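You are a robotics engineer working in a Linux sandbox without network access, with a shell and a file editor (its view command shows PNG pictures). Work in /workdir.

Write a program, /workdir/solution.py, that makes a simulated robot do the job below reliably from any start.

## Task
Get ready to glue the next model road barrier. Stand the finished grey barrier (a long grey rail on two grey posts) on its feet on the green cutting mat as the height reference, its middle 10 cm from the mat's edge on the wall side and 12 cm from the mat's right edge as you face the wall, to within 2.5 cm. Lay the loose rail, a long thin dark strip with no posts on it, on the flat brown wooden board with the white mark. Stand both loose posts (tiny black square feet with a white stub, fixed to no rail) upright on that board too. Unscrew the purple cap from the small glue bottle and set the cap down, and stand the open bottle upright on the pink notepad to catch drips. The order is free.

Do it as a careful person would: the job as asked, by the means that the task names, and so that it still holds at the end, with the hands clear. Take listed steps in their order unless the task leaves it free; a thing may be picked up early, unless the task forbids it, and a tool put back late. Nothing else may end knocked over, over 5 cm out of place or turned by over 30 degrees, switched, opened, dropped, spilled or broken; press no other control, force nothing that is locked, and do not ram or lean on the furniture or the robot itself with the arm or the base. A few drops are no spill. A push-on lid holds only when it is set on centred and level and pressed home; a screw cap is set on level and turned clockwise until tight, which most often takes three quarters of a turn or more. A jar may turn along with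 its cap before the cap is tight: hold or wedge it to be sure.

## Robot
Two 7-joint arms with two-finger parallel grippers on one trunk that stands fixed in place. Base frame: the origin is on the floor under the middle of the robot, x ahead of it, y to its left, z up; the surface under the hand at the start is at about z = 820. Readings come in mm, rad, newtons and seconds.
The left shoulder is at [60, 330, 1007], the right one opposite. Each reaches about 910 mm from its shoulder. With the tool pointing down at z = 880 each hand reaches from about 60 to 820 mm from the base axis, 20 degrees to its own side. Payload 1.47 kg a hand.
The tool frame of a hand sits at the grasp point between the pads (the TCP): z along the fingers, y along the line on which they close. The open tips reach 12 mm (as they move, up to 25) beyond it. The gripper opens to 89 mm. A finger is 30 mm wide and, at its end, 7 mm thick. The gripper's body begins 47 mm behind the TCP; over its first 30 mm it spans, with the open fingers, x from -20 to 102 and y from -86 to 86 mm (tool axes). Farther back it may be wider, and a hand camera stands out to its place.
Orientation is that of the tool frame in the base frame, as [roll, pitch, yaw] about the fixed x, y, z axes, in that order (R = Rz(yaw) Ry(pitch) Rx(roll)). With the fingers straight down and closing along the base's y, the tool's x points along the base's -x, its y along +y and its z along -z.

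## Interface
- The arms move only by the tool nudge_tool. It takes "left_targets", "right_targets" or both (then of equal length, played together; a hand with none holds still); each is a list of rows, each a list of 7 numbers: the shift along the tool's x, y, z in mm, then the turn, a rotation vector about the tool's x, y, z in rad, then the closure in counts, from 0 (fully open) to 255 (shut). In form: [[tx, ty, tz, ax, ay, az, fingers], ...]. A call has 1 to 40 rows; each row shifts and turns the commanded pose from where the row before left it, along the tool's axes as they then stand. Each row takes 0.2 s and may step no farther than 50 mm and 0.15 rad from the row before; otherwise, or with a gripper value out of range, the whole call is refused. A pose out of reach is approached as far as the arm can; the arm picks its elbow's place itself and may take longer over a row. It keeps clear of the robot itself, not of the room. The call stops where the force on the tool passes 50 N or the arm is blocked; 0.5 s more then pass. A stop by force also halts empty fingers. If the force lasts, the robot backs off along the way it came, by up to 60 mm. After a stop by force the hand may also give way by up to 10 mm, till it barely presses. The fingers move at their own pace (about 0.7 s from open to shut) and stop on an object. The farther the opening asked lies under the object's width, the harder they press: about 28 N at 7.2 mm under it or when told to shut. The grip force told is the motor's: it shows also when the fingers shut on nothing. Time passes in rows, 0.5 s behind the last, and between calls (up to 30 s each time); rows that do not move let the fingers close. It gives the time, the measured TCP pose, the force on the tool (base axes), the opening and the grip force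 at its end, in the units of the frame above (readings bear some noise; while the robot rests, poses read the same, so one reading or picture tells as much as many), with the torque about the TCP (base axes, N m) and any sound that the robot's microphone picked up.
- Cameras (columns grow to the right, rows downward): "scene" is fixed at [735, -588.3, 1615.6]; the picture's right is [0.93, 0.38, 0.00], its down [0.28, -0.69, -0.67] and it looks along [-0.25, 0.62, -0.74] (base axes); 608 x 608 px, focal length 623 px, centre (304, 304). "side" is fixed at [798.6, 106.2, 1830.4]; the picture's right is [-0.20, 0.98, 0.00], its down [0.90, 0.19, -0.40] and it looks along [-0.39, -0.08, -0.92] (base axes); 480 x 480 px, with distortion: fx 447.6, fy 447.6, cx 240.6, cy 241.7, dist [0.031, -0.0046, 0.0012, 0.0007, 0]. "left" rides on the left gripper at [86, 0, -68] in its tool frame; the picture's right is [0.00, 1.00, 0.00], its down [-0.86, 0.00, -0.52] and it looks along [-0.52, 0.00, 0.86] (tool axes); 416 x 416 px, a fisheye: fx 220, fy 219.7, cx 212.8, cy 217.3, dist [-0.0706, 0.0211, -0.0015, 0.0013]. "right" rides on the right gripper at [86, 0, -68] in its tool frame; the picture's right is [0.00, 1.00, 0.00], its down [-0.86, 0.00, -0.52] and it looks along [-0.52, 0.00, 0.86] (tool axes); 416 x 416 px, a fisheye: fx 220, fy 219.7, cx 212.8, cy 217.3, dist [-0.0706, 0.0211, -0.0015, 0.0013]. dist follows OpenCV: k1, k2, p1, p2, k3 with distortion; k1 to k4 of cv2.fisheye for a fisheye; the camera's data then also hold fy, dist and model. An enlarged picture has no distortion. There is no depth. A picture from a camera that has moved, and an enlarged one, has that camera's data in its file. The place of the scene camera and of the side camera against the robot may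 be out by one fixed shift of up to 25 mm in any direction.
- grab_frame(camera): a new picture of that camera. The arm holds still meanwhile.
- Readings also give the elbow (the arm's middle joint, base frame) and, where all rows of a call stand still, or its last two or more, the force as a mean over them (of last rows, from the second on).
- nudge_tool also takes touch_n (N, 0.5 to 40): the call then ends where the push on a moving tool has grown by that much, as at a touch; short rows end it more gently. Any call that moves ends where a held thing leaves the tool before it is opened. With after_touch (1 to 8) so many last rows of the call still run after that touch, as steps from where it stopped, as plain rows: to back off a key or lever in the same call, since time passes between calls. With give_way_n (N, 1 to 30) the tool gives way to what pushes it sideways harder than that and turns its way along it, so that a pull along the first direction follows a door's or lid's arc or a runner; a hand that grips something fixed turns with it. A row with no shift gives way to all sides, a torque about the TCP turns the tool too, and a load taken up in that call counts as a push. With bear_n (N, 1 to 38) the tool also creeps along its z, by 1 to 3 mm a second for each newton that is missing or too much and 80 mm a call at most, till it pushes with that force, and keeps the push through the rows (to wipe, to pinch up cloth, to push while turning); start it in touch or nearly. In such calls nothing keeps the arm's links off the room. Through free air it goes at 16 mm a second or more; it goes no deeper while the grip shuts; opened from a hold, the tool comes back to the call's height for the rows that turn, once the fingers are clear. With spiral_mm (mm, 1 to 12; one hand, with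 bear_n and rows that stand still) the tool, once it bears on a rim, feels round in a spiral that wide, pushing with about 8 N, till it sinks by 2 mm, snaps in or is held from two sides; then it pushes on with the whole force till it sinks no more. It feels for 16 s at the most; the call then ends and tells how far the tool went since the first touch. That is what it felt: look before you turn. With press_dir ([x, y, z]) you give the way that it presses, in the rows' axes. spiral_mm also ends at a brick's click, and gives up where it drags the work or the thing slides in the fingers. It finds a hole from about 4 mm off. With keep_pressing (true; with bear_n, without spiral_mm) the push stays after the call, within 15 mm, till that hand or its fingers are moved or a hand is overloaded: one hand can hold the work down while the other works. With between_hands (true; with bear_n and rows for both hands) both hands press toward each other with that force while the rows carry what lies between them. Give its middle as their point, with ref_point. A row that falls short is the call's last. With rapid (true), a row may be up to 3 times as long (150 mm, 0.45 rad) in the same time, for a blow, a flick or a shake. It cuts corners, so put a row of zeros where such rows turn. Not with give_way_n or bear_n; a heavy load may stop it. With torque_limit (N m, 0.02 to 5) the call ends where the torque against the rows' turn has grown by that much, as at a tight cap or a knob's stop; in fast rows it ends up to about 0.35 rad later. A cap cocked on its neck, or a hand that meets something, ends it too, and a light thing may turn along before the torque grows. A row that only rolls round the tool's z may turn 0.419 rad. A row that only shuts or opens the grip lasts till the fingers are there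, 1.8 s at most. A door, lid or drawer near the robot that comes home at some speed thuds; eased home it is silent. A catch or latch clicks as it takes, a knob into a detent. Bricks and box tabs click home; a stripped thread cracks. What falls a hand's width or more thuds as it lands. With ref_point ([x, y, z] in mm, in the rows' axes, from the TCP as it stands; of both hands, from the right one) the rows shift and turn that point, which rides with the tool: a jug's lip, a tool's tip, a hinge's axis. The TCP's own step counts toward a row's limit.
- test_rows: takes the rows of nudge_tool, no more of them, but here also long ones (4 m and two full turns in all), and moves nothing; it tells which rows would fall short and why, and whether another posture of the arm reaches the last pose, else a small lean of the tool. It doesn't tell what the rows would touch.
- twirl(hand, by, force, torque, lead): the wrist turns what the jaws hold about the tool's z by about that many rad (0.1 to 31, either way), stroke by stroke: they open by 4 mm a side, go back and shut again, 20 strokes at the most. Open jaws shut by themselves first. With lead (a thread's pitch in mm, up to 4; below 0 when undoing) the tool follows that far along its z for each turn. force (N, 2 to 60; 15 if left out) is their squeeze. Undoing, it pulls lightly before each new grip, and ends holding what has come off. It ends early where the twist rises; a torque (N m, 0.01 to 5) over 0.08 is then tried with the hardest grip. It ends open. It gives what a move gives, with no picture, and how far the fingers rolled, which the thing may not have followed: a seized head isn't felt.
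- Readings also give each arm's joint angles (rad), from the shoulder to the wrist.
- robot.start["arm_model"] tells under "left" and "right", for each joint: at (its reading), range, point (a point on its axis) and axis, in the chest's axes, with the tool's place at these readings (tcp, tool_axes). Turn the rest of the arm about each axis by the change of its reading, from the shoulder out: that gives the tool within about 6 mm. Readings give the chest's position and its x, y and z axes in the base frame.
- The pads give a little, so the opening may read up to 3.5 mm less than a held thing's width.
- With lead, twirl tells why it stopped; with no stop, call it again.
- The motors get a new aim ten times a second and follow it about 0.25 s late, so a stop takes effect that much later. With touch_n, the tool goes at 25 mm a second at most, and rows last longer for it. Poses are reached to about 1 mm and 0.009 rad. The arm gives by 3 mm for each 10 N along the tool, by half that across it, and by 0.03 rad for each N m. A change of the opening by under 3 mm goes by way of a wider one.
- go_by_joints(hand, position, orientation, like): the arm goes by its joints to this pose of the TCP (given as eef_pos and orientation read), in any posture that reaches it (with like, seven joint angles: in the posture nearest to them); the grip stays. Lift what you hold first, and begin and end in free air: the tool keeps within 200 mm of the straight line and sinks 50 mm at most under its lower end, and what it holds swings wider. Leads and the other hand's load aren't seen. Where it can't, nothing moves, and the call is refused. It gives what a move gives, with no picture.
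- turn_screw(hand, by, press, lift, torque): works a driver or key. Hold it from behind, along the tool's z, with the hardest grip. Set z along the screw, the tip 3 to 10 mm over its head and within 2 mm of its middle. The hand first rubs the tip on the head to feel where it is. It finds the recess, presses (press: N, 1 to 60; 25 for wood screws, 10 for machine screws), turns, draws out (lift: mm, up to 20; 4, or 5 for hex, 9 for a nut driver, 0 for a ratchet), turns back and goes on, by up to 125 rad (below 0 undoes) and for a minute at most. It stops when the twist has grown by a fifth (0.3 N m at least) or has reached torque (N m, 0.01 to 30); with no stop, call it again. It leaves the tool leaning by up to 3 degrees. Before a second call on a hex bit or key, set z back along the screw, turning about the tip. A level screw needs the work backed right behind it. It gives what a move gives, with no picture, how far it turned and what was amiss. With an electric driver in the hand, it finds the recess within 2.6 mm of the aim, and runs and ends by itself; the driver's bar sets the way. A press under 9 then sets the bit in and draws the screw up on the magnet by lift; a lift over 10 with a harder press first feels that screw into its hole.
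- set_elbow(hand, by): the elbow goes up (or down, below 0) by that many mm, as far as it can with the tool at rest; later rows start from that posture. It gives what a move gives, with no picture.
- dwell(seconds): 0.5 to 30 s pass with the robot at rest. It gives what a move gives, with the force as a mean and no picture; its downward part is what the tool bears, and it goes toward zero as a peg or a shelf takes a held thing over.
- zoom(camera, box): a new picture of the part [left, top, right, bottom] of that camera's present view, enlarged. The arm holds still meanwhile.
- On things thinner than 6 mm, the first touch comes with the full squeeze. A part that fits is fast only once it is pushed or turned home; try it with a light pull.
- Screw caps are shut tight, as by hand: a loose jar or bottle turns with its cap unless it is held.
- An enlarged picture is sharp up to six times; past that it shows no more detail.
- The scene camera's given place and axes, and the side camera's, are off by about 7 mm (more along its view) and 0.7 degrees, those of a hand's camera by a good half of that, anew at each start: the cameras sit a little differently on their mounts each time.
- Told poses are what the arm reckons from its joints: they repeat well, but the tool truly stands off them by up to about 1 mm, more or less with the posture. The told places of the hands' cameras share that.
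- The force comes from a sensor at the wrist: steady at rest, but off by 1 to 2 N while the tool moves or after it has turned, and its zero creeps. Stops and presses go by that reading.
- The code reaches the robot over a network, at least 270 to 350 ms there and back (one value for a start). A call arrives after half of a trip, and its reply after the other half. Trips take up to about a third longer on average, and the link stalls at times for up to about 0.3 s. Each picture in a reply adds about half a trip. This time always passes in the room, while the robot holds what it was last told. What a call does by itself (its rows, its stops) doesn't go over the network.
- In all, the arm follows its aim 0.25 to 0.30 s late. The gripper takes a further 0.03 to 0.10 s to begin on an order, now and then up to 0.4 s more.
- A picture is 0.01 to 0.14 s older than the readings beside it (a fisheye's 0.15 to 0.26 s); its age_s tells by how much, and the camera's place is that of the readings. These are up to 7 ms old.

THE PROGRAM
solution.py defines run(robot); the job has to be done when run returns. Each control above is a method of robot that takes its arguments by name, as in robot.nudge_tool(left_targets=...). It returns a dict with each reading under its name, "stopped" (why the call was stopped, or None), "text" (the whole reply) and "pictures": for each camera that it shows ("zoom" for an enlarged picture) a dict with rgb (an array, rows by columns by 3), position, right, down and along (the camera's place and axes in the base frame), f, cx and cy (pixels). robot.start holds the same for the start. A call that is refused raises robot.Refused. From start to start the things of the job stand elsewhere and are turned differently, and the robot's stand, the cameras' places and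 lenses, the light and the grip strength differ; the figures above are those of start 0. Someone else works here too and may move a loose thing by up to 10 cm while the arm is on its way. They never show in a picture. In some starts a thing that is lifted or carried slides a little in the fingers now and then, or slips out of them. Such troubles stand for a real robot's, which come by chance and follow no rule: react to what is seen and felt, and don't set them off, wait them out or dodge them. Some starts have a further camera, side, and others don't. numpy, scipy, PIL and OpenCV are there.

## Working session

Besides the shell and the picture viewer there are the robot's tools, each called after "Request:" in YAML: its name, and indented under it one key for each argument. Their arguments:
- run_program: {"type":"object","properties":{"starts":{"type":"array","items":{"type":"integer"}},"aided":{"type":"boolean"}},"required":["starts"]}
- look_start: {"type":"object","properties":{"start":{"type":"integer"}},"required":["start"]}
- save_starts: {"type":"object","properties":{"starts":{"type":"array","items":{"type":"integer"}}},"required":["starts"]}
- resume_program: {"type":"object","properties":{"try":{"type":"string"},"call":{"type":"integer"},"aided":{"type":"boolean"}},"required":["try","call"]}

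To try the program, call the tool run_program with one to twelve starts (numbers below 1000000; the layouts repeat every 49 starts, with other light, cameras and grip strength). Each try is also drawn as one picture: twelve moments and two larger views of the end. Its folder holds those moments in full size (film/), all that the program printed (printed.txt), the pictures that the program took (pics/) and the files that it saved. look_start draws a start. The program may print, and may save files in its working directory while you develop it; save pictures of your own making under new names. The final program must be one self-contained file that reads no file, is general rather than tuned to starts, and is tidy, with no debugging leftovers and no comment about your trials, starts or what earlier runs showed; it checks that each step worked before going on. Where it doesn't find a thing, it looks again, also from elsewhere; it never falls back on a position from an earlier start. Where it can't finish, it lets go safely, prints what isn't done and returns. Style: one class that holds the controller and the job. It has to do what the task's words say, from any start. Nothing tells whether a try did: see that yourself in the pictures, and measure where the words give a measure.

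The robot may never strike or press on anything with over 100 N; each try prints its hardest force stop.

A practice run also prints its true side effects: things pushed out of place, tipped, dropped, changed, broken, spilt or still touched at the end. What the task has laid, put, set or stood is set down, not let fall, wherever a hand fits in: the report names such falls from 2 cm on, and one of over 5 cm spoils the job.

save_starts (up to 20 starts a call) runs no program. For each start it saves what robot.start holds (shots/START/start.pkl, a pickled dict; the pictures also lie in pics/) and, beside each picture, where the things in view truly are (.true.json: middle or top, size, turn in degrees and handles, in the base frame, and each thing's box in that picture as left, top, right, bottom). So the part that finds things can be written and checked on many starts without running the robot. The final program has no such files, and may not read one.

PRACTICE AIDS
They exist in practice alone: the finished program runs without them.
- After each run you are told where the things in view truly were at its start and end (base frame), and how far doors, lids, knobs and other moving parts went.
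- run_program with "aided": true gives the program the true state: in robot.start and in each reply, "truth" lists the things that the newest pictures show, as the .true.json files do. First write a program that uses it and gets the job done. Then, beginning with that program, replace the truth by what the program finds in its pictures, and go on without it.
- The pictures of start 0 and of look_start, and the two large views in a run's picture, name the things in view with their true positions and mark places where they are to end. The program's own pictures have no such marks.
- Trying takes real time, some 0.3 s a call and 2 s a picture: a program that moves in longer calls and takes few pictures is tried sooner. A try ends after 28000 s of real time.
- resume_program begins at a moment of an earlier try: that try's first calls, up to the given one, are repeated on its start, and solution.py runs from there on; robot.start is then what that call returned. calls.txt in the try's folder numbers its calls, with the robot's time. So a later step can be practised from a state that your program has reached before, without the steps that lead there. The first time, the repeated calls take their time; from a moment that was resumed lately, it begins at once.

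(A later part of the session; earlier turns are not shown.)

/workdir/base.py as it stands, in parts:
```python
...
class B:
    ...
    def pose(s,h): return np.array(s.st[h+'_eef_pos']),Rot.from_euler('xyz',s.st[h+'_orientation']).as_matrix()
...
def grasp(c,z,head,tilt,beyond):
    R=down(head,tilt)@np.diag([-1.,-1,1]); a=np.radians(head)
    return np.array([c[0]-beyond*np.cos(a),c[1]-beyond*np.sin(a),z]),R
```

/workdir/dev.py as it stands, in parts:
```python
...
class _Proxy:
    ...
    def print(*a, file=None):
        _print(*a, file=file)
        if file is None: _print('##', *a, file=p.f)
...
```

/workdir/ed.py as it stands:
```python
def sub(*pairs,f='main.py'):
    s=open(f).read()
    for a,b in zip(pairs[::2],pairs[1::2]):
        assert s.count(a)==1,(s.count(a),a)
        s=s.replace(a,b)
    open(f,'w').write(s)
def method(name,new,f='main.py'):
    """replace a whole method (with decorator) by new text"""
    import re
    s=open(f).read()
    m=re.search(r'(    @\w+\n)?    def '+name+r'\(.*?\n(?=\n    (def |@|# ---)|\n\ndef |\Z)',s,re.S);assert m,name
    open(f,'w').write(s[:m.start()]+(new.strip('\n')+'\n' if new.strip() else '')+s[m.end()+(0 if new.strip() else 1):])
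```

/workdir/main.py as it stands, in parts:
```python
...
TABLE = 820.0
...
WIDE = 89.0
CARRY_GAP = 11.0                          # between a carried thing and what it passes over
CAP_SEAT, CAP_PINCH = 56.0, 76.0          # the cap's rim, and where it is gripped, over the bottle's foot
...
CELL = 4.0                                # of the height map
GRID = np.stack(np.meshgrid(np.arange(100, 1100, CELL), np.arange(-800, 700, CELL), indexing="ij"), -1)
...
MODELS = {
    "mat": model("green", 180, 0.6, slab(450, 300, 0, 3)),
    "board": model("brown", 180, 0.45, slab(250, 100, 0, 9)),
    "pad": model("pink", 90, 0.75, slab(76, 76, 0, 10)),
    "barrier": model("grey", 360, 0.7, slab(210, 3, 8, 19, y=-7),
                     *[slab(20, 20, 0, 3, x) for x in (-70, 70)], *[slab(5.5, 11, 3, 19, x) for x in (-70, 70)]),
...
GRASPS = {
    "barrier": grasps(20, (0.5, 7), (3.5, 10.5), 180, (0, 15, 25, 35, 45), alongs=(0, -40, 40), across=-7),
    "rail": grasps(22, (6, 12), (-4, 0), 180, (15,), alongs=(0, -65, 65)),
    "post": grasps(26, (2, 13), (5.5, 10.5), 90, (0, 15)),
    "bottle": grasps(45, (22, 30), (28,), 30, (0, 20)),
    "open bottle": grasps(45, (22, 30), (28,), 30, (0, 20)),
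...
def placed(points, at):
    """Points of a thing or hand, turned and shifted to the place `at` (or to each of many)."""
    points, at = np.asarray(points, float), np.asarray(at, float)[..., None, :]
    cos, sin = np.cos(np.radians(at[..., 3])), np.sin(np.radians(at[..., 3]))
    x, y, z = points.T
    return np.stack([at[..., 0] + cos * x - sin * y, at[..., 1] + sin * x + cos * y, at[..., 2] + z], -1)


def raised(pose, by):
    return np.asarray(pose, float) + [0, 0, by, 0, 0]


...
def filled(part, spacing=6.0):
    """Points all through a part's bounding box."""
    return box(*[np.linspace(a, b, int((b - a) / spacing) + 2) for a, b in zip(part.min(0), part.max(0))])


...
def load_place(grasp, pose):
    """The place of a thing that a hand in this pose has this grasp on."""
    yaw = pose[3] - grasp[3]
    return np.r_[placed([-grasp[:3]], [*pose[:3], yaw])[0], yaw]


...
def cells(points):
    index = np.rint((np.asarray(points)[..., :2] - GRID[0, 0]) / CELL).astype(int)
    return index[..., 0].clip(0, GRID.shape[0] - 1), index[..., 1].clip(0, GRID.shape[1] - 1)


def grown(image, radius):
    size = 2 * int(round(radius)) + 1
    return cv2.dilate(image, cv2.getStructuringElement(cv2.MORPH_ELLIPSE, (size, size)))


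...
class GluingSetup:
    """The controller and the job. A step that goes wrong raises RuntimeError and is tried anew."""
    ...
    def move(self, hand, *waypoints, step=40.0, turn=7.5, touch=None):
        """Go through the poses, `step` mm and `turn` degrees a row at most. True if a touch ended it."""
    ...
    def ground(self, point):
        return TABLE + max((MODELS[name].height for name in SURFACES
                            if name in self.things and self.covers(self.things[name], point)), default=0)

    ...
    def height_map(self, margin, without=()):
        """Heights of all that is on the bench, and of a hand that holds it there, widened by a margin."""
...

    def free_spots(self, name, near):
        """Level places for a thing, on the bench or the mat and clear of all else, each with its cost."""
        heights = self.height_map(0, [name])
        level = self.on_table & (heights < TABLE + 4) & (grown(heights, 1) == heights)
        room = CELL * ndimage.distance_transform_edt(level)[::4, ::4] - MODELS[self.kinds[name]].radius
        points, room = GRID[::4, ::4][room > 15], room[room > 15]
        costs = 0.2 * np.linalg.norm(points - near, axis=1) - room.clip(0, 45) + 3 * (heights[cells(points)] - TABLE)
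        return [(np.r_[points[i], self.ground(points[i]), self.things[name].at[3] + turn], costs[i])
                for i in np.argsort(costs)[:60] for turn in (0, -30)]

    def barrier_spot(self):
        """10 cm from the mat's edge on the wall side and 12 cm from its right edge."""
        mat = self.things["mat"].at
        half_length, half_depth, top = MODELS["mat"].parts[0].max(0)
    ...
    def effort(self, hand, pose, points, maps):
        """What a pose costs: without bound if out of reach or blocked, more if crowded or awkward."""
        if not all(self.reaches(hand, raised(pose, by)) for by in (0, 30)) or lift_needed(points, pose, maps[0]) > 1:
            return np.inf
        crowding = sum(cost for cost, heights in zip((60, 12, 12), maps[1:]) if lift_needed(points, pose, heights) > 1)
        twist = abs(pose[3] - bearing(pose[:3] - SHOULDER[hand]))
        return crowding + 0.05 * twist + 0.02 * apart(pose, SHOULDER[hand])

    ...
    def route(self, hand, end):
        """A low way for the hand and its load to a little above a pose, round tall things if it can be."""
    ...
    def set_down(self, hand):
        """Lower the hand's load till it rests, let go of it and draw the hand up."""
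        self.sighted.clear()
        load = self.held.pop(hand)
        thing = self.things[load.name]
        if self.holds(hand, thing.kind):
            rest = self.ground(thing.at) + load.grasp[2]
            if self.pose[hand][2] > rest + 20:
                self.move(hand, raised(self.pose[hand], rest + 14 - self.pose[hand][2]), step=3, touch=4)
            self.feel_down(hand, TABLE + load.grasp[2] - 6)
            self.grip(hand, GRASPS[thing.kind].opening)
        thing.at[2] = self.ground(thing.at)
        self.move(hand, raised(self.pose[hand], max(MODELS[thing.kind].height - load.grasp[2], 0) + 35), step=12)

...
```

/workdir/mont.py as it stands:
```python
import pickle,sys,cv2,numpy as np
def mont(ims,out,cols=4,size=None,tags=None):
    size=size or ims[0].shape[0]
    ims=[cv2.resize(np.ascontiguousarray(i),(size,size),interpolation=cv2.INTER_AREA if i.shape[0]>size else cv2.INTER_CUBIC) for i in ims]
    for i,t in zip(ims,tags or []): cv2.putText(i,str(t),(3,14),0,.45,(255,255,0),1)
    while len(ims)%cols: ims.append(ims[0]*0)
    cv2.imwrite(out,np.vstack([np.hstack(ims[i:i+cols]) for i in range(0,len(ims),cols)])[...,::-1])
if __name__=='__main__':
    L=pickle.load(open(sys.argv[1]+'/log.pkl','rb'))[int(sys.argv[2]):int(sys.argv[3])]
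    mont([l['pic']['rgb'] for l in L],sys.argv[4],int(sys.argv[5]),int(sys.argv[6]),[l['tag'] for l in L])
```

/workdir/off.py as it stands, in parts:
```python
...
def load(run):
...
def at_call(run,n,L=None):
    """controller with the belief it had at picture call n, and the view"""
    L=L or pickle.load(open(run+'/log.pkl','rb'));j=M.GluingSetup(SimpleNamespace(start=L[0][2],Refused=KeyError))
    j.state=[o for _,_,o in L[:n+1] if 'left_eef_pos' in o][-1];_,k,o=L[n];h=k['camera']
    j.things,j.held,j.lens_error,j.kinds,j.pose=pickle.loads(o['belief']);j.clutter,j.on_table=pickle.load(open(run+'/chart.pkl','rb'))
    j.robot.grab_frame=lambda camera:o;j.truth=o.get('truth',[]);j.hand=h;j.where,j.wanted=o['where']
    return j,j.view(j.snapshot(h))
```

Request:
run_program:
  starts: [49,50,52,54,56,58,60,61]
  aided: true

```text
start 49: the program ran to its end; ended at 386 s after 166 calls; force stops 0; side effects: none; picture: runs/015_start49/film.png
truly, at the start (base frame, mm): grey model barrier middle [323.0, -227.0, 829.0], turned -90.0 degrees; cutting mat middle [715.0, 0.0, 821.0], turned -90.0 degrees; barrier rail middle [380.0, 280.0, 852.0], turned -90.0 degrees; diorama base board middle [490.0, 50.0, 824.0], turned -90.0 degrees; super glue bottle middle [480.0, -160.0, 862.0], turned -90.0 degrees; sticky notes middle [460.0, -316.0, 825.0], turned -84.0 degrees; barrier post middle [386.0, 95.0, 829.0], turned 98.0 degrees; barrier post middle [391.0, -20.0, 829.0], turned 118.0 degrees; super glue cap middle [480.0, -160.0, 892.0], turned -90.0 degrees; sanding block middle [380.0, 280.0, 835.0], turned 0.0 degrees; pigment dish middle [600.0, -290.0, 826.0], turned -90.0 degrees
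truly, at the end (base frame, mm): grey model barrier middle [766.0, -107.0, 832.0], turned -30.0 degrees; cutting mat middle [715.0, 0.0, 821.0], turned -90.0 degrees; barrier rail middle [465.0, 51.0, 831.0], turned -89.0 degrees; diorama base board middle [490.0, 50.0, 824.0], turned -90.0 degrees; super glue bottle middle [461.0, -316.0, 872.0], turned -84.0 degrees; sticky notes middle [460.0, -316.0, 825.0], turned -84.0 degrees; barrier post middle [512.0, 128.0, 838.0], turned 90.0 degrees; barrier post middle [512.0, -32.0, 838.0], turned 120.0 degrees; sanding block middle [380.0, 280.0, 835.0], turned 0.0 degrees; rusty model barrier middle [600.0, 460.0, 829.0], turned -90.0 degrees; pigment dish middle [600.0, -290.0, 826.0], turned -90.0 degrees; scouring sponge middle [630.0, -480.0, 836.0]; primer can middle [630.0, -585.0, 891.0], turned -90.0 degrees; black pigment brush middle [680.0, -395.0, 825.0], turned 0.0 degrees; super glue cap middle [386.0, -94.0, 836.0], turned -165.0 degrees; red paint brush middle [680.0, -360.0, 825.0], turned 0.0 degrees
truly, parts that move: primer spray button slides from 0 (shut) to 3 (open) mm: -0 at the start, -0 to -0 on the way, -0 at the end; height gauge head slides from 0 (shut) to 95 (open) mm: 60 at the start, 60 to 60 on the way, 60 at the end
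Everything is in its place.

start 50: the program ran to its end; ended at 382 s after 169 calls; force stops 0; side effects: none; picture: runs/015_start50/film.png
truly, at the start (base frame, mm): grey model barrier middle [431.0, -81.0, 829.0], turned -90.0 degrees; cutting mat middle [815.0, 0.0, 821.0], turned -90.0 degrees; barrier rail middle [480.0, 280.0, 852.0], turned -90.0 degrees; diorama base board middle [570.0, 59.0, 824.0], turned 78.0 degrees; super glue bottle middle [580.0, -160.0, 862.0], turned -90.0 degrees; sticky notes middle [596.0, -437.0, 825.0], turned -94.0 degrees; barrier post middle [426.0, 56.0, 829.0], turned -65.0 degrees; barrier post middle [470.0, 0.0, 829.0], turned -90.0 degrees; super glue cap middle [580.0, -160.0, 892.0], turned -90.0 degrees; sanding block middle [480.0, 280.0, 835.0], turned 0.0 degrees
truly, at the end (base frame, mm): grey model barrier middle [867.0, -105.0, 832.0], turned -150.0 degrees; cutting mat middle [815.0, 0.0, 821.0], turned -90.0 degrees; barrier rail middle [544.0, 65.0, 831.0], turned -102.0 degrees; diorama base board middle [570.0, 59.0, 824.0], turned 78.0 degrees; super glue bottle middle [597.0, -436.0, 872.0], turned -93.0 degrees; sticky notes middle [596.0, -437.0, 825.0], turned -94.0 degrees; barrier post middle [574.0, -23.0, 838.0], turned -42.0 degrees; barrier post middle [609.0, 133.0, 838.0], turned -102.0 degrees; sanding block middle [480.0, 280.0, 835.0], turned 0.0 degrees; super glue cap middle [497.0, -125.0, 836.0], turned -131.0 degrees; rusty model barrier middle [700.0, 460.0, 829.0], turned -90.0 degrees; primer spray button middle [730.0, -585.0, 972.0], slid to -0.0 (shut 0.0, open 3.0); pigment dish middle [700.0, -290.0, 826.0], turned -90.0 degrees; scouring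 sponge middle [730.0, -480.0, 836.0]; primer can middle [730.0, -585.0, 891.0], turned -90.0 degrees
truly, parts that move: primer spray button slides from 0 (shut) to 3 (open) mm: -0 at the start, -0 to -0 on the way, -0 at the end
Everything is in its place.

start 52: the program ran to its end; ended at 379 s after 168 calls; force stops 0; side effects: none; picture: runs/015_start52/film.png
truly, at the start (base frame, mm): grey model barrier middle [317.0, -162.0, 829.0], turned -90.0 degrees; cutting mat middle [715.0, 50.0, 821.0], turned -90.0 degrees; barrier rail middle [380.0, 330.0, 852.0], turned -90.0 degrees; diorama base board middle [490.0, 100.0, 824.0], turned -90.0 degrees; super glue bottle middle [480.0, -110.0, 862.0], turned -90.0 degrees; sticky notes middle [412.0, -349.0, 825.0], turned -33.0 degrees; barrier post middle [328.0, 97.0, 829.0], turned -12.0 degrees; barrier post middle [396.0, 46.0, 829.0], turned -155.0 degrees; super glue cap middle [480.0, -110.0, 892.0], turned -90.0 degrees; sanding block middle [380.0, 330.0, 835.0], turned 0.0 degrees; pigment dish middle [600.0, -240.0, 826.0], turned -90.0 degrees
truly, at the end (base frame, mm): grey model barrier middle [765.0, -55.0, 832.0], turned -130.0 degrees; cutting mat middle [715.0, 50.0, 821.0], turned -90.0 degrees; barrier rail middle [461.0, 100.0, 831.0], turned -90.0 degrees; diorama base board middle [490.0, 100.0, 824.0], turned -90.0 degrees; super glue bottle middle [414.0, -350.0, 872.0], turned -94.0 degrees; sticky notes middle [412.0, -349.0, 825.0], turned -33.0 degrees; barrier post middle [512.0, 18.0, 838.0], turned -30.0 degrees; barrier post middle [510.0, 179.0, 838.0], turned -150.0 degrees; sanding block middle [380.0, 330.0, 835.0], turned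 0.0 degrees; primer spray button middle [630.0, -535.0, 972.0], slid to -0.0 (shut 0.0, open 3.0); rusty model barrier middle [600.0, 510.0, 829.0], turned -90.0 degrees; primer can middle [630.0, -535.0, 891.0], turned -90.0 degrees; scouring sponge middle [630.0, -430.0, 836.0]; pigment dish middle [600.0, -240.0, 826.0], turned -90.0 degrees; pencil middle [690.0, 315.0, 824.0], turned 2.0 degrees; black pigment brush middle [680.0, -345.0, 825.0], turned 0.0 degrees
truly, parts that move: primer spray button slides from 0 (shut) to 3 (open) mm: -0 at the start, -0 to -0 on the way, -0 at the end; height gauge head slides from 0 (shut) to 95 (open) mm: 60 at the start, 60 to 60 on the way, 60 at the end
Everything is in its place.

start 54: the program ran to its end; ended at 401 s after 178 calls; force stops 0; side effects: none; picture: runs/015_start54/film.png
truly, at the start (base frame, mm): grey model barrier middle [463.0, -285.0, 829.0], turned -90.0 degrees; cutting mat middle [765.0, 0.0, 821.0], turned -90.0 degrees; barrier rail middle [430.0, 280.0, 852.0], turned -90.0 degrees; diorama base board middle [540.0, 50.0, 824.0], turned -90.0 degrees; super glue bottle middle [530.0, -160.0, 862.0], turned -90.0 degrees; sticky notes middle [394.0, -399.0, 825.0], turned -166.0 degrees; barrier post middle [422.0, 52.0, 829.0], turned 166.0 degrees; barrier post middle [352.0, -59.0, 829.0], turned -123.0 degrees; super glue cap middle [530.0, -160.0, 892.0], turned -90.0 degrees; pigment dish middle [650.0, -290.0, 826.0], turned -90.0 degrees; sanding block middle [430.0, 280.0, 835.0], turned 0.0 degrees; brown paint dish middle [740.0, -290.0, 826.0], turned -90.0 degrees
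truly, at the end (base frame, mm): grey model barrier middle [815.0, -105.0, 832.0], turned -150.0 degrees; cutting mat middle [765.0, 0.0, 821.0], turned -90.0 degrees; barrier rail middle [514.0, 50.0, 831.0], turned -90.0 degrees; diorama base board middle [540.0, 50.0, 824.0], turned -90.0 degrees; super glue bottle middle [398.0, -400.0, 872.0], turned -96.0 degrees; sticky notes middle [394.0, -399.0, 825.0], turned -166.0 degrees; barrier post middle [561.0, 128.0, 838.0], turned 152.0 degrees; barrier post middle [562.0, -31.0, 838.0], turned -150.0 degrees; sanding block middle [430.0, 280.0, 835.0], turned 0.0 degrees; rusty model barrier middle [650.0, 460.0, 829.0], turned -90.0 degrees; primer spray button middle [680.0, -585.0, 972.0], slid to -0.0 (shut 0.0, open 3.0); pigment dish middle [650.0, -290.0, 826.0], turned -90.0 degrees; scouring sponge middle [680.0, -480.0, 836.0]; primer can middle [680.0, -585.0, 891.0], turned -90.0 degrees; super glue cap middle [436.0, -93.0, 836.0], turned -110.0 degrees; black pigment brush middle [730.0, -395.0, 825.0], turned 0.0 degrees
truly, parts that move: primer spray button slides from 0 (shut) to 3 (open) mm: -0 at the start, -0 to -0 on the way, -0 at the end; height gauge head slides from 0 (shut) to 95 (open) mm: 60 at the start, 60 to 60 on the way, 60 at the end
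Trouble: the first post is not where it was
Everything is in its place.

start 56: the program ran to its end; ended at 442 s after 199 calls; force stops 0; side effects: none; picture: runs/015_start56/film.png
truly, at the start (base frame, mm): grey model barrier middle [496.0, -215.0, 829.0], turned -90.0 degrees; cutting mat middle [815.0, 0.0, 821.0], turned -90.0 degrees; barrier rail middle [480.0, 280.0, 852.0], turned -90.0 degrees; diorama base board middle [597.0, 98.0, 824.0], turned 97.0 degrees; super glue bottle middle [580.0, -160.0, 862.0], turned -90.0 degrees; sticky notes middle [546.0, -440.0, 825.0], turned -15.0 degrees; barrier post middle [491.0, 68.0, 829.0], turned -39.0 degrees; barrier post middle [421.0, 11.0, 829.0], turned 123.0 degrees; super glue cap middle [580.0, -160.0, 892.0], turned -90.0 degrees; sanding block middle [480.0, 280.0, 835.0], turned 0.0 degrees; pigment dish middle [700.0, -290.0, 826.0], turned -90.0 degrees
truly, at the end (base frame, mm): grey model barrier middle [886.0, -100.0, 832.0], turned -161.0 degrees; cutting mat middle [839.0, 6.0, 821.0], turned -92.0 degrees; barrier rail middle [591.0, 112.0, 831.0], turned -79.0 degrees; diorama base board middle [616.0, 115.0, 824.0], turned 101.0 degrees; super glue bottle middle [545.0, -445.0, 872.0], turned -89.0 degrees; sticky notes middle [542.0, -444.0, 825.0], turned -17.0 degrees; barrier post middle [620.0, 198.0, 838.0], turned -18.0 degrees; barrier post middle [652.0, 43.0, 838.0], turned 132.0 degrees; sanding block middle [480.0, 280.0, 835.0], turned 0.0 degrees; rusty model barrier middle [700.0, 460.0, 829.0], turned -90.0 degrees; primer spray button middle [730.0, -585.0, 972.0], slid to -0.0 (shut 0.0, open 3.0); pigment dish middle [700.0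, -290.0, 826.0], turned -90.0 degrees; super glue cap middle [531.0, -95.0, 836.0], turned -108.0 degrees; scouring sponge middle [730.0, -480.0, 836.0]; primer can middle [730.0, -585.0, 891.0], turned -90.0 degrees
truly, parts that move: primer spray button slides from 0 (shut) to 3 (open) mm: -0 at the start, -0 to -0 on the way, -0 at the end; height gauge head slides from 0 (shut) to 95 (open) mm: 60 at the start, 60 to 60 on the way, 60 at the end
Trouble: the mat is not where it was
Everything is in its place.

start 58: the program ran to its end; ended at 398 s after 171 calls; force stops 0; side effects: none; picture: runs/015_start58/film.png
truly, at the start (base frame, mm): grey model barrier middle [640.0, -243.0, 829.0], turned -90.0 degrees; cutting mat middle [815.0, 0.0, 821.0], turned -90.0 degrees; barrier rail middle [480.0, 280.0, 852.0], turned -90.0 degrees; diorama base board middle [590.0, 50.0, 824.0], turned -90.0 degrees; super glue bottle middle [580.0, -160.0, 862.0], turned -90.0 degrees; sticky notes middle [469.0, -377.0, 825.0], turned -62.0 degrees; barrier post middle [450.0, 105.0, 829.0], turned -38.0 degrees; barrier post middle [480.0, -59.0, 829.0], turned 19.0 degrees; super glue cap middle [580.0, -160.0, 892.0], turned -90.0 degrees; sanding block middle [480.0, 280.0, 835.0], turned 0.0 degrees
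truly, at the end (base frame, mm): grey model barrier middle [867.0, -105.0, 832.0], turned -160.0 degrees; cutting mat middle [815.0, 0.0, 821.0], turned -90.0 degrees; barrier rail middle [564.0, 51.0, 831.0], turned -89.0 degrees; diorama base board middle [590.0, 50.0, 824.0], turned -90.0 degrees; super glue bottle middle [471.0, -378.0, 872.0], turned -102.0 degrees; sticky notes middle [469.0, -377.0, 825.0], turned -62.0 degrees; barrier post middle [610.0, 131.0, 838.0], turned -30.0 degrees; barrier post middle [611.0, -30.0, 838.0], turned 32.0 degrees; sanding block middle [480.0, 280.0, 835.0], turned 0.0 degrees; super glue cap middle [496.0, -125.0, 836.0], turned -131.0 degrees; rusty model barrier middle [700.0, 460.0, 829.0], turned -90.0 degrees; pigment dish middle [700.0, -290.0, 826.0], turned -90.0 degrees; scouring sponge middle [730.0, -480.0, 836.0]; primer can middle [730.0, -585.0, 891.0], turned -90.0 degrees
truly, parts that move: primer spray button slides from 0 (shut) to 3 (open) mm: -0 at the start, -0 to -0 on the way, -0 at the end
Everything is in its place.

start 60: the program ran to its end; ended at 376 s after 167 calls; force stops 0; side effects: none; picture: runs/015_start60/film.png
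truly, at the start (base frame, mm): grey model barrier middle [475.0, -139.0, 829.0], turned -90.0 degrees; cutting mat middle [815.0, 0.0, 821.0], turned -90.0 degrees; barrier rail middle [480.0, 280.0, 852.0], turned -90.0 degrees; diorama base board middle [570.0, 75.0, 824.0], turned 98.0 degrees; super glue bottle middle [580.0, -160.0, 862.0], turned -90.0 degrees; sticky notes middle [471.0, -399.0, 825.0], turned 151.0 degrees; barrier post middle [425.0, 47.0, 829.0], turned -146.0 degrees; barrier post middle [544.0, -104.0, 829.0], turned -68.0 degrees; super glue cap middle [580.0, -160.0, 892.0], turned -90.0 degrees; sanding block middle [480.0, 280.0, 835.0], turned 0.0 degrees
truly, at the end (base frame, mm): grey model barrier middle [866.0, -106.0, 832.0], turned -150.0 degrees; cutting mat middle [815.0, 0.0, 821.0], turned -90.0 degrees; barrier rail middle [598.0, 79.0, 831.0], turned -82.0 degrees; diorama base board middle [570.0, 75.0, 824.0], turned 98.0 degrees; super glue bottle middle [471.0, -399.0, 872.0], turned -88.0 degrees; sticky notes middle [471.0, -399.0, 825.0], turned 151.0 degrees; barrier post middle [540.0, 151.0, 838.0], turned -142.0 degrees; barrier post middle [563.0, -6.0, 838.0], turned -52.0 degrees; sanding block middle [480.0, 280.0, 835.0], turned 0.0 degrees; rusty model barrier middle [700.0, 460.0, 829.0], turned -90.0 degrees; super glue cap middle [468.0, -94.0, 836.0], turned -108.0 degrees; pigment dish middle [700.0, -290.0, 826.0], turned -90.0 degrees; scouring sponge middle [730.0, -480.0, 836.0]; primer can middle [730.0, -585.0, 891.0], turned -90.0 degrees
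truly, parts that move: primer spray button slides from 0 (shut) to 3 (open) mm: -0 at the start, -0 to -0 on the way, -0 at the end; height gauge head slides from 0 (shut) to 95 (open) mm: 60 at the start, 60 to 60 on the way, 60 at the end
Everything is in its place.

start 61: the program ran to its end; ended at 389 s after 175 calls; force stops 0; side effects: none; picture: runs/015_start61/film.png
truly, at the start (base frame, mm): grey model barrier middle [396.0, -287.0, 829.0], turned -90.0 degrees; cutting mat middle [715.0, -50.0, 821.0], turned -90.0 degrees; barrier rail middle [380.0, 230.0, 852.0], turned -90.0 degrees; diorama base board middle [490.0, 0.0, 824.0], turned -90.0 degrees; super glue bottle middle [480.0, -210.0, 862.0], turned -90.0 degrees; sticky notes middle [401.0, -455.0, 825.0], turned 16.0 degrees; barrier post middle [314.0, 43.0, 829.0], turned -98.0 degrees; barrier post middle [411.0, -105.0, 829.0], turned -72.0 degrees; super glue cap middle [480.0, -210.0, 892.0], turned -90.0 degrees; sanding block middle [380.0, 230.0, 835.0], turned 0.0 degrees; pigment dish middle [600.0, -340.0, 826.0], turned -90.0 degrees; glued barrier rail middle [690.0, 9.0, 836.0], turned -106.0 degrees; glued barrier post middle [680.0, -58.0, 832.0], turned -100.0 degrees; primer spray button middle [630.0, -635.0, 972.0], slid to -0.0 (shut 0.0, open 3.0); scouring sponge middle [630.0, -530.0, 836.0]; brown paint dish middle [690.0, -340.0, 826.0], turned -90.0 degrees
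truly, at the end (base frame, mm): grey model barrier middle [766.0, -158.0, 832.0], turned -100.0 degrees; cutting mat middle [715.0, -50.0, 821.0], turned -90.0 degrees; barrier rail middle [461.0, 0.0, 831.0], turned -90.0 degrees; diorama base board middle [490.0, 0.0, 824.0], turned -90.0 degrees; super glue bottle middle [402.0, -455.0, 872.0], turned -94.0 degrees; sticky notes middle [401.0, -455.0, 825.0], turned 16.0 degrees; barrier post middle [511.0, 78.0, 838.0], turned -119.0 degrees; barrier post middle [510.0, -81.0, 838.0], turned -60.0 degrees; sanding block middle [380.0, 230.0, 835.0], turned 0.0 degrees; rusty model barrier middle [600.0, 410.0, 829.0], turned -90.0 degrees; pigment dish middle [600.0, -340.0, 826.0], turned -90.0 degrees; super glue cap middle [406.0, -175.0, 836.0], turned -89.0 degrees; scouring sponge middle [630.0, -530.0, 836.0]; primer can middle [630.0, -635.0, 891.0], turned -90.0 degrees; red paint brush middle [680.0, -410.0, 825.0], turned 0.0 degrees; black pigment brush middle [680.0, -445.0, 825.0], turned 0.0 degrees
truly, parts that move: primer spray button slides from 0 (shut) to 3 (open) mm: -0 at the start, -0 to -0 on the way, -0 at the end; height gauge head slides from 0 (shut) to 95 (open) mm: 60 at the start, 60 to 60 on the way, 60 at the end
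Everything is in its place.
```

```bash
cd /workdir && cat > h.py <<'E'
"""history of true moves in a run"""
import pickle,sys,glob,numpy as np
for run in sorted(sum((glob.glob(a) for a in sys.argv[1:]),[])):
  L=pickle.load(open(run+'/log.pkl','rb'));last={};print(run)
  for i,(n,k,o) in enumerate(L):
    if n not in('grab_frame','start'): continue
    for t in o.get('truth',[]):
        key=t['name'];P=last.setdefault(key,[])
        if not any(np.abs(np.subtract(t['centre'],c)).max()<2 for _,c in P):
            if P and i>14: print(' ',P[-1][0],'->',i,key,[int(x) for x in t['centre']],t.get('yaw'),t.get('foot_top_z'))
        P.append((i,t['centre']))
E
python3 h.py runs/015_start56; sed -n 15,62p runs/015_start56/trace.txt | cut -c1-135
```

```text
runs/015_start56
  22 -> 29 grey model barrier [849, -112, 832] -154.0 [823.0, 842.0]
  22 -> 29 cutting mat [839, 6, 821] -92.0 [820.0, 823.0]
  22 -> 29 diorama base board [616, 115, 824] 101.0 [820.0, 829.0]
  22 -> 29 glued barrier post [804, -2, 832] -102.0 [823.0, 842.0]
  16 -> 29 glued barrier rail [815, 65, 836] -107.0 [831.0, 842.0]
  16 -> 29 blue model barrier [971, 87, 832] -90.0 [823.0, 842.0]
  29 -> 29 glued barrier post [843, 131, 832] -107.0 [823.0, 842.0]
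  29 -> 40 grey model barrier [521, -663, 829] -152.0 [820.0, 839.0]
  29 -> 40 sticky notes [542, -444, 825] -17.0 [820.0, 830.0]
  40 -> 40 blue model barrier [1015, 140, 829] -90.0 [820.0, 839.0]
  48 -> 56 grey model barrier [886, -100, 843] -161.0 [834.0, 852.0]
  56 -> 62 grey model barrier [886, -100, 832] -161.0 [823.0, 842.0]
  67 -> 106 super glue cap [531, -95, 836] -108.0 [820.0, 852.0]
  110 -> 117 super glue bottle [544, -445, 883] -89.0 [841.0, 926.0]
  117 -> 123 super glue bottle [545, -445, 872] -89.0 [830.0, 915.0]
  137 -> 145 barrier rail [590, 111, 846] -79.0 [844.0, 848.0]
  145 -> 151 barrier rail [591, 112, 831] -79.0 [829.0, 832.0]
  153 -> 160 barrier post [620, 198, 852] -18.0 [843.0, 861.0]
  160 -> 166 barrier post [620, 198, 838] -18.0 [829.0, 848.0]
  178 -> 178 barrier post [652, 43, 853] 132.0 [844.0, 863.0]
  184 -> 184 barrier post [652, 43, 838] 132.0 [829.0, 848.0]
15 56 barrier fly<hover r 14  [738.6, -33.1, 959.6, 23.6, 15.0] F [-1.2, -1.6, 1.5] w 88.9 0.1  
16 barrier grab_frame right glance<find
17 60 barrier fly<hover r 11  [438.8, -229.4, 959.4, 15.0, 15.1] F [-1.0, -1.9, 1.5] w 88.9 0.0  
18 barrier set_elbow right fly<hover
19 barrier grab_frame right glance<find
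20 66 barrier fly<take_hold r 13  [489.8, -213.6, 885.7, 90.1, 35.0] F [-0.8, -0.3, 1.3] w 88.9 0.1  
21 barrier set_elbow right fly<take_hold
22 barrier grab_frame right glance<take_hold
23 70 barrier close_on<take_hold r 1  [490.8, -215.0, 886.0, 90.1, 35.0] F [-0.8, -0.5, 1.5] w 88.9 0.1  
24 71 barrier grip<close_on r 2  [490.3, -214.6, 885.9, 90.2, 34.9] F [-0.8, -0.5, 1.7] w 19.5 0.1  
25 74 barrier close_on<take_hold r 9 T [490.0, -215.4, 840.7, 90.1, 34.9] F [0.3, 0.1, -0.2] w 19.5 0.0  
26 76 barrier grip<close_on r 2  [490.0, -215.3, 840.7, 90.1, 34.9] F [0.3, -0.2, -0.3] w 3.1 25.4  
27 77 barrier carry<deliver r 2  [490.2, -214.8, 851.9, 90.1, 34.9] F [0.1, 0.3, -0.3] w 3.1 24.8  
28 86 barrier carry<deliver r 34  [861.2, -98.0, 855.3, 29.8, 34.9] F [-1.9, -0.6, 4.9] w 3.1 24.7  
29 barrier grab_frame right glance<put_in_place
## Trouble: the mat is not where it was
30 89  carry<deliver r 2  [862.2, -98.6, 863.6, 29.7, 35.0] F [-0.2, -0.1, 0.1] w 3.1 24.8  
31 98  carry<deliver r 40  [547.2, -496.4, 860.6, 29.8, 35.0] F [-0.8, 0.0, 0.2] w 3.1 24.1  
32 101  carry<deliver r 10  [531.1, -650.1, 852.5, 29.8, 35.1] F [-0.7, 0.8, 3.2] w 3.1 25.1  
33 102  feel_down<set_down r 18 T [530.8, -650.4, 852.2, 29.8, 35.0] F [0.0, 0.1, 1.1] w 3.1 25.3 stopped in row 4 (right hand): touch 
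34 104  feel_down<set_down r 18 T [531.7, -649.3, 852.6, 29.8, 35.0] F [-0.2, 0.0, 0.6] w 3.1 25.2 stopped in row 4 (right hand): touch
35 105  grip<set_down r 2  [531.8, -649.3, 852.6, 29.8, 35.0] F [-0.1, 0.0, -0.1] w 20.0 0.1  
36 107  set_down<let_go r 3  [531.3, -649.7, 887.7, 29.8, 35.0] F [0.3, -0.1, -0.3] w 20.0 0.0  
37 108  rise<park r 4  [531.7, -649.0, 999.7, 29.8, 35.0] F [0.1, -0.2, -0.3] w 20.0 0.0  
38 111  park<let_go r 8  [399.1, -400.1, 1028.7, 0.0, 10.1] F [0.4, -0.9, -0.3] w 20.0 0.0  
39 115 barrier fly<hover l 15  [742.2, 31.8, 960.7, -23.5, 15.2] F [0.0, 1.0, 0.7] w 88.9 0.0  
40 barrier grab_frame left glance<find
41 118 barrier rise<park l 2  [728.5, 38.0, 1000.8, -23.5, 15.2] F [0.3, 0.7, 0.9] w 88.9 0.1  
42 121 barrier park<fly l 13  [400.0, 400.2, 1029.7, -0.2, 10.2] F [0.0, 0.6, 0.4] w 88.9 0.1  
43 124 barrier fly<hover r 9  [481.7, -622.4, 959.5, -34.6, 14.8] F [0.2, -0.6, -0.2] w 88.9 0.0  
44 barrier set_elbow right fly<hover
45 barrier grab_frame right glance<find
46 130 barrier fly<take_hold r 12  [517.6, -657.7, 886.4, 27.6, 44.9] F [0.2, 0.4, -0.2] w 88.9 0.0  
47 barrier set_elbow right fly<take_hold
48 barrier grab_frame right glance<take_hold
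49 134 barrier close_on<take_hold r 1  [517.9, -657.9, 886.6, 27.7, 44.8] F [0.1, 0.3, -0.1] w 88.9 0.1  
50 136 barrier grip<close_on r 2  [517.9, -657.9, 886.5, 27.7, 44.8] F [-0.1, 0.3, -0.2] w 20.3 0.1  
51 139 barrier close_on<take_hold r 10 T [517.5, -657.4, 841.2, 27.8, 44.8] F [0.0, -0.1, 0.0] w 20.3 0.1  
52 140 barrier grip<close_on r 2  [517.4, -657.5, 841.2, 27.8, 44.8] F [-0.1, -0.1, 0.1] w 3.1 25.3  
53 142 barrier carry<deliver r 2  [517.2, -657.4, 851.6, 27.8, 44.8] F [-0.1, -0.1, 0.1] w 3.1 25.4  
54 151 barrier carry<deliver r 40  [768.3, -167.3, 858.6, 19.1, 44.9] F [-0.3, -0.2, 0.1] w 3.1 25.5  
55 154 barrier carry<deliver r 9  [883.2, -91.9, 855.3, 19.2, 44.9] F [-0.1, -0.3, 0.4] w 3.1 25.2  
56 barrier grab_frame right glance<put_in_place
57 158 barrier feel_down<set_down r 20 T [883.3, -92.2, 843.7, 19.1, 44.9] F [0.4, 0.0, 0.6] w 3.1 25.6 stopped in row 15 (right hand):
58 160 barrier feel_down<set_down r 8 T [883.2, -92.2, 843.7, 19.1, 44.9] F [0.3, 0.0, 0.9] w 3.1 25.3 stopped in row 4 (right hand): t
59 161 barrier grip<set_down r 2  [883.2, -92.1, 843.7, 19.1, 44.9] F [0.1, 0.1, 0.1] w 20.0 0.0  
60 163 barrier set_down<put_in_place r 3  [882.3, -92.3, 879.3, 19.1, 44.9] F [-0.1, 0.1, -0.2] w 20.0 0.1  
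61 165 barrier fly<hover r 8  [777.1, -131.6, 960.7, 15.5, 15.1] F [0.3, -0.8, 0.1] w 88.9 0.1  
```

```bash
cd /workdir && cat > w.py <<'E'
"""per grasp: width, slide (touch-down height against the expected), seconds lifted"""
import sys,glob,re
EXP={'barr':3,'capL':-57,'bott':10,'rail':-17,'post':9}
for run in sorted(sum((glob.glob(a) for a in sys.argv[1:]),[])):
    out=[];cur={}
    for l in open(run+'/trace.txt'):
        m=re.match(r'\d+ (\d+) (.*?) ?(\S+<\S+) ([lr]) .*?\[(.*?)\] .* w (\S+) (\S+)',l)
        if not m: continue
        t,name,fn,h,p,w,f=m.groups();z=float(p.split(',')[2]);c=cur.get(h)
        if fn=='grip<close_on' and float(f)>5: cur[h]=dict(n=name.split()[-1][:4]+h.upper(),w=w,z=z,t=int(t));out.append(cur[h])
        elif fn.startswith('carry') and c: c['w2']=w
        elif fn=='feel_down<set_down' and c: c['dz']=z-c['z']-EXP.get(c['n'][:4],0);c['dt']=int(t)-c['t']
    if out: print(run[5:],*[f"{c['n']}{c['w']}"+(f">{c['w2']}" if abs(float(c.get('w2',c['w']))-float(c['w']))>.7 else '')+(f"({c['dz']:+.0f})" if abs(c.get('dz',0))>1.5 else '') for c in out if c['n']!='capR'],sum(c.get('dt',0) for c in out if c['n']!='capR'),'s')
E
python3 w.py 'runs/01[2-5]*'
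```

```text
012_start2 barrR3.2(+2) capL20.0 bottR26.8 railL10.4(+2) postR11.2 postL5.6 103 s
012_start3 barrR3.1(-3) barrR3.1(-3) capL20.4 bottR26.9 railL10.4 postL5.9 postL12.3 barrR3.1(-3) barrR3.1 110 s
012_start4 barrR3.2 capL19.9(-2) bottR26.8 railL10.4 postR6.1 postL6.1 102 s
012_start5 barrR3.2 capL20.3 bottR26.9 railL10.4(+2) postL11.2(+12) postR11.5 108 s
012_start6 barrR3.2 capL20.5(-2) bottR26.7 railL10.5 postL5.7 postL5.9(+5) 97 s
012_start7 barrR3.1 capL20.1(-3) bottR26.9 railL10.5(+4) postL11.6 postL11.2 114 s
013_start11 barrR3.2 capL20.0 bottR26.8 railL7.6(-4) postR5.6 postL6.0 148 s
013_start13 barrR3.1 capL20.4(-2) bottR26.8(+3) railL10.3 postL6.0 postR11.2 120 s
013_start16 barrR3.2 capL20.0(-2) bottR26.8 railL10.4 postL5.6 postL11.6 117 s
013_start19 barrR3.3 capL20.5 bottR26.7 railL10.6(+3) postL11.2 postR11.2 147 s
013_start9 barrR3.2 capL19.9(-2) bottR26.8 railL9.1(-4) postL0.0 postL12.3 postR11.6 135 s
014_start10 barrR3.2(+2) capL20.4(-2) bottR26.8 railL10.4(+2) postR11.2 postL5.6 119 s
014_start12 barrR3.2 capL20.0 bottR26.8(+2) railL10.4(+4) postR6.0 postL5.6 115 s
014_start14 barrR3.1 capL20.1(-2) bottR26.9 railL10.5(+4) postR11.2 postL5.4 112 s
014_start15 barrR3.2 capL20.5 bottR26.6(+2) railL10.4(+5) postL11.5 postL11.2 103 s
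014_start17 barrR3.2>0.0 capL20.3(-3) bottR26.9 railL10.4(+3) postL6.1 postL11.2 barrL3.2(-2) 104 s
014_start18 barrR3.1 capL19.9(-2) bottR26.8 railL10.3(+2) postL11.2 postL11.5 115 s
014_start8 barrR3.1 capL20.3(-3) bottR26.9 railL10.5(+4) postL5.9 postL11.7 113 s
015_start49 barrR3.1 capL19.9 bottR26.8 railL10.3(+5) postR6.0 postL6.0 106 s
015_start50 barrR3.2(+2) capL20.0 bottR26.8 railL10.5(+2) postL6.0 postL11.5 116 s
015_start52 barrR3.1 capL20.4(-2) bottR26.9 railL10.5(+3) postL6.1 postL11.1 109 s
015_start54 barrR3.1(-3) capL20.3(-2) bottR26.9 railL10.5(+3) postR11.3 postL11.7 113 s
015_start56 barrR3.1(+9) barrR3.1 capL20.0(-2) bottR26.8 railL10.4(+3) postL11.2 postL11.2 145 s
015_start58 barrR3.0 capL20.1(-2) bottR27.0 railL10.3 postR11.8 postL11.0 110 s
015_start60 barrR3.2 capL19.9 bottR26.8 railL10.4(+4) postR6.1 postL6.1 111 s
015_start61 barrR3.2 capL19.9(-2) bottR26.8 railL10.4(+3) postR5.5 postL6.1 116 s
```

```bash
cd /workdir && python3 - <<'E'
from ed import *
sub('CARRY_GAP = 11.0                          # between a carried thing and what it passes over',
    'CARRY_GAP = 21.0                          # under a carried thing; it allows for some sliding in the fingers',
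'for by in (0, 30))','for by in (0, 45))',
'''            if self.pose[hand][2] > rest + 20:
                self.move(hand, raised(self.pose[hand], rest + 14 - self.pose[hand][2]), step=3, touch=4)
''','''            if self.pose[hand][2] > rest + CARRY_GAP + 10:
                self.move(hand, raised(self.pose[hand], rest + CARRY_GAP - self.pose[hand][2]), step=3, touch=4)
''')
method('free_spots','''
    def free_spots(self, name, near):
        """Level places for a thing, on the bench or the mat and clear of all else, each with its cost."""
        heights = self.height_map(0, [name])
        level = self.on_table & (heights < TABLE + 4) & (grown(heights, 1) == heights)
        clearance = CELL * ndimage.distance_transform_edt(level)
        outline = np.vstack([filled(part, 20) for part in MODELS[self.kinds[name]].parts])
        spots = np.reshape([[*point, heights[cells(point)], self.things[name].at[3] + turn]
                            for point in GRID[::4, ::4][clearance[::4, ::4] > 25] for turn in (0, -30, 30)], (-1, 4))
        room = clearance[cells(placed(outline, spots))].min(1)
        costs = 0.2 * np.linalg.norm(spots[:, :2] - near, axis=1) - room.clip(0, 42) + 3 * (spots[:, 2] - TABLE)
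        return [(spots[i], costs[i]) for i in np.argsort(costs) if room[i] > 12][:150]
''')
E
cat > drop.py <<'E'


_rng = np.random.default_rng(); _left = dict(DROPS)
_carry = GluingSetup.carry
def _dropping(self, hand, end):
    load = self.held[hand]
    if _left.get(load.name, 0) <= 0 or not -5 < load.grasp[4] < 50: return _carry(self, hand, end)
    _left[load.name] -= 1
    way = self.route(hand, end); load.lifted = True
    n = int(_rng.integers(1, max(2, len(way) - 3)))
    if EDGE and load.name != 'cap':
        g = [self.ground(load_place(load.grasp, p)) for p in way]; e = np.flatnonzero(np.diff(g))
        if len(e): n = max(1, e[0] + int(_rng.integers(0, 2)))
    self.move(hand, way[0], step=8)
    real = self.closure; count = [0]
    def closure(h):
        count[0] += 1
        return 255 - 2.87 * GRASPS[self.kinds[load.name]].opening if count[0] >= n else real(h)
    self.closure = closure
    try: self.move(hand, *way[1:n + 4])
    finally: del self.closure
    self.things[load.name].at = load_place(load.grasp, self.pose[hand])
    self.opening[hand] = GRASPS[self.kinds[load.name]].opening
    raise RuntimeError(f"test drop {load.name}")
GluingSetup.carry = _dropping
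E
(cat main.py; echo "DROPS={'barrier':1,'cap':1,'bottle':1,'rail':1,'first post':1,'second post':1};EDGE=True"; cat drop.py dev.py) > solution.py; python3 - <<'E'
from off import *
j,v=at_call('runs/015_start56',29);t=time.time();s=j.free_spots('barrier',[850,-100]);print(time.time()-t,s[:3],len(s))
E
```

```text
0.04779672622680664 [(array([ 836. ,  -96. ,  823. , -120.1]), np.float64(-30.087956044287793)), (array([ 836. ,  -80. ,  823. , -120.1]), np.float64(-28.11737775370652)), (array([ 820. ,  -96. ,  823. , -120.1]), np.float64(-26.94690161983138))] 150
```

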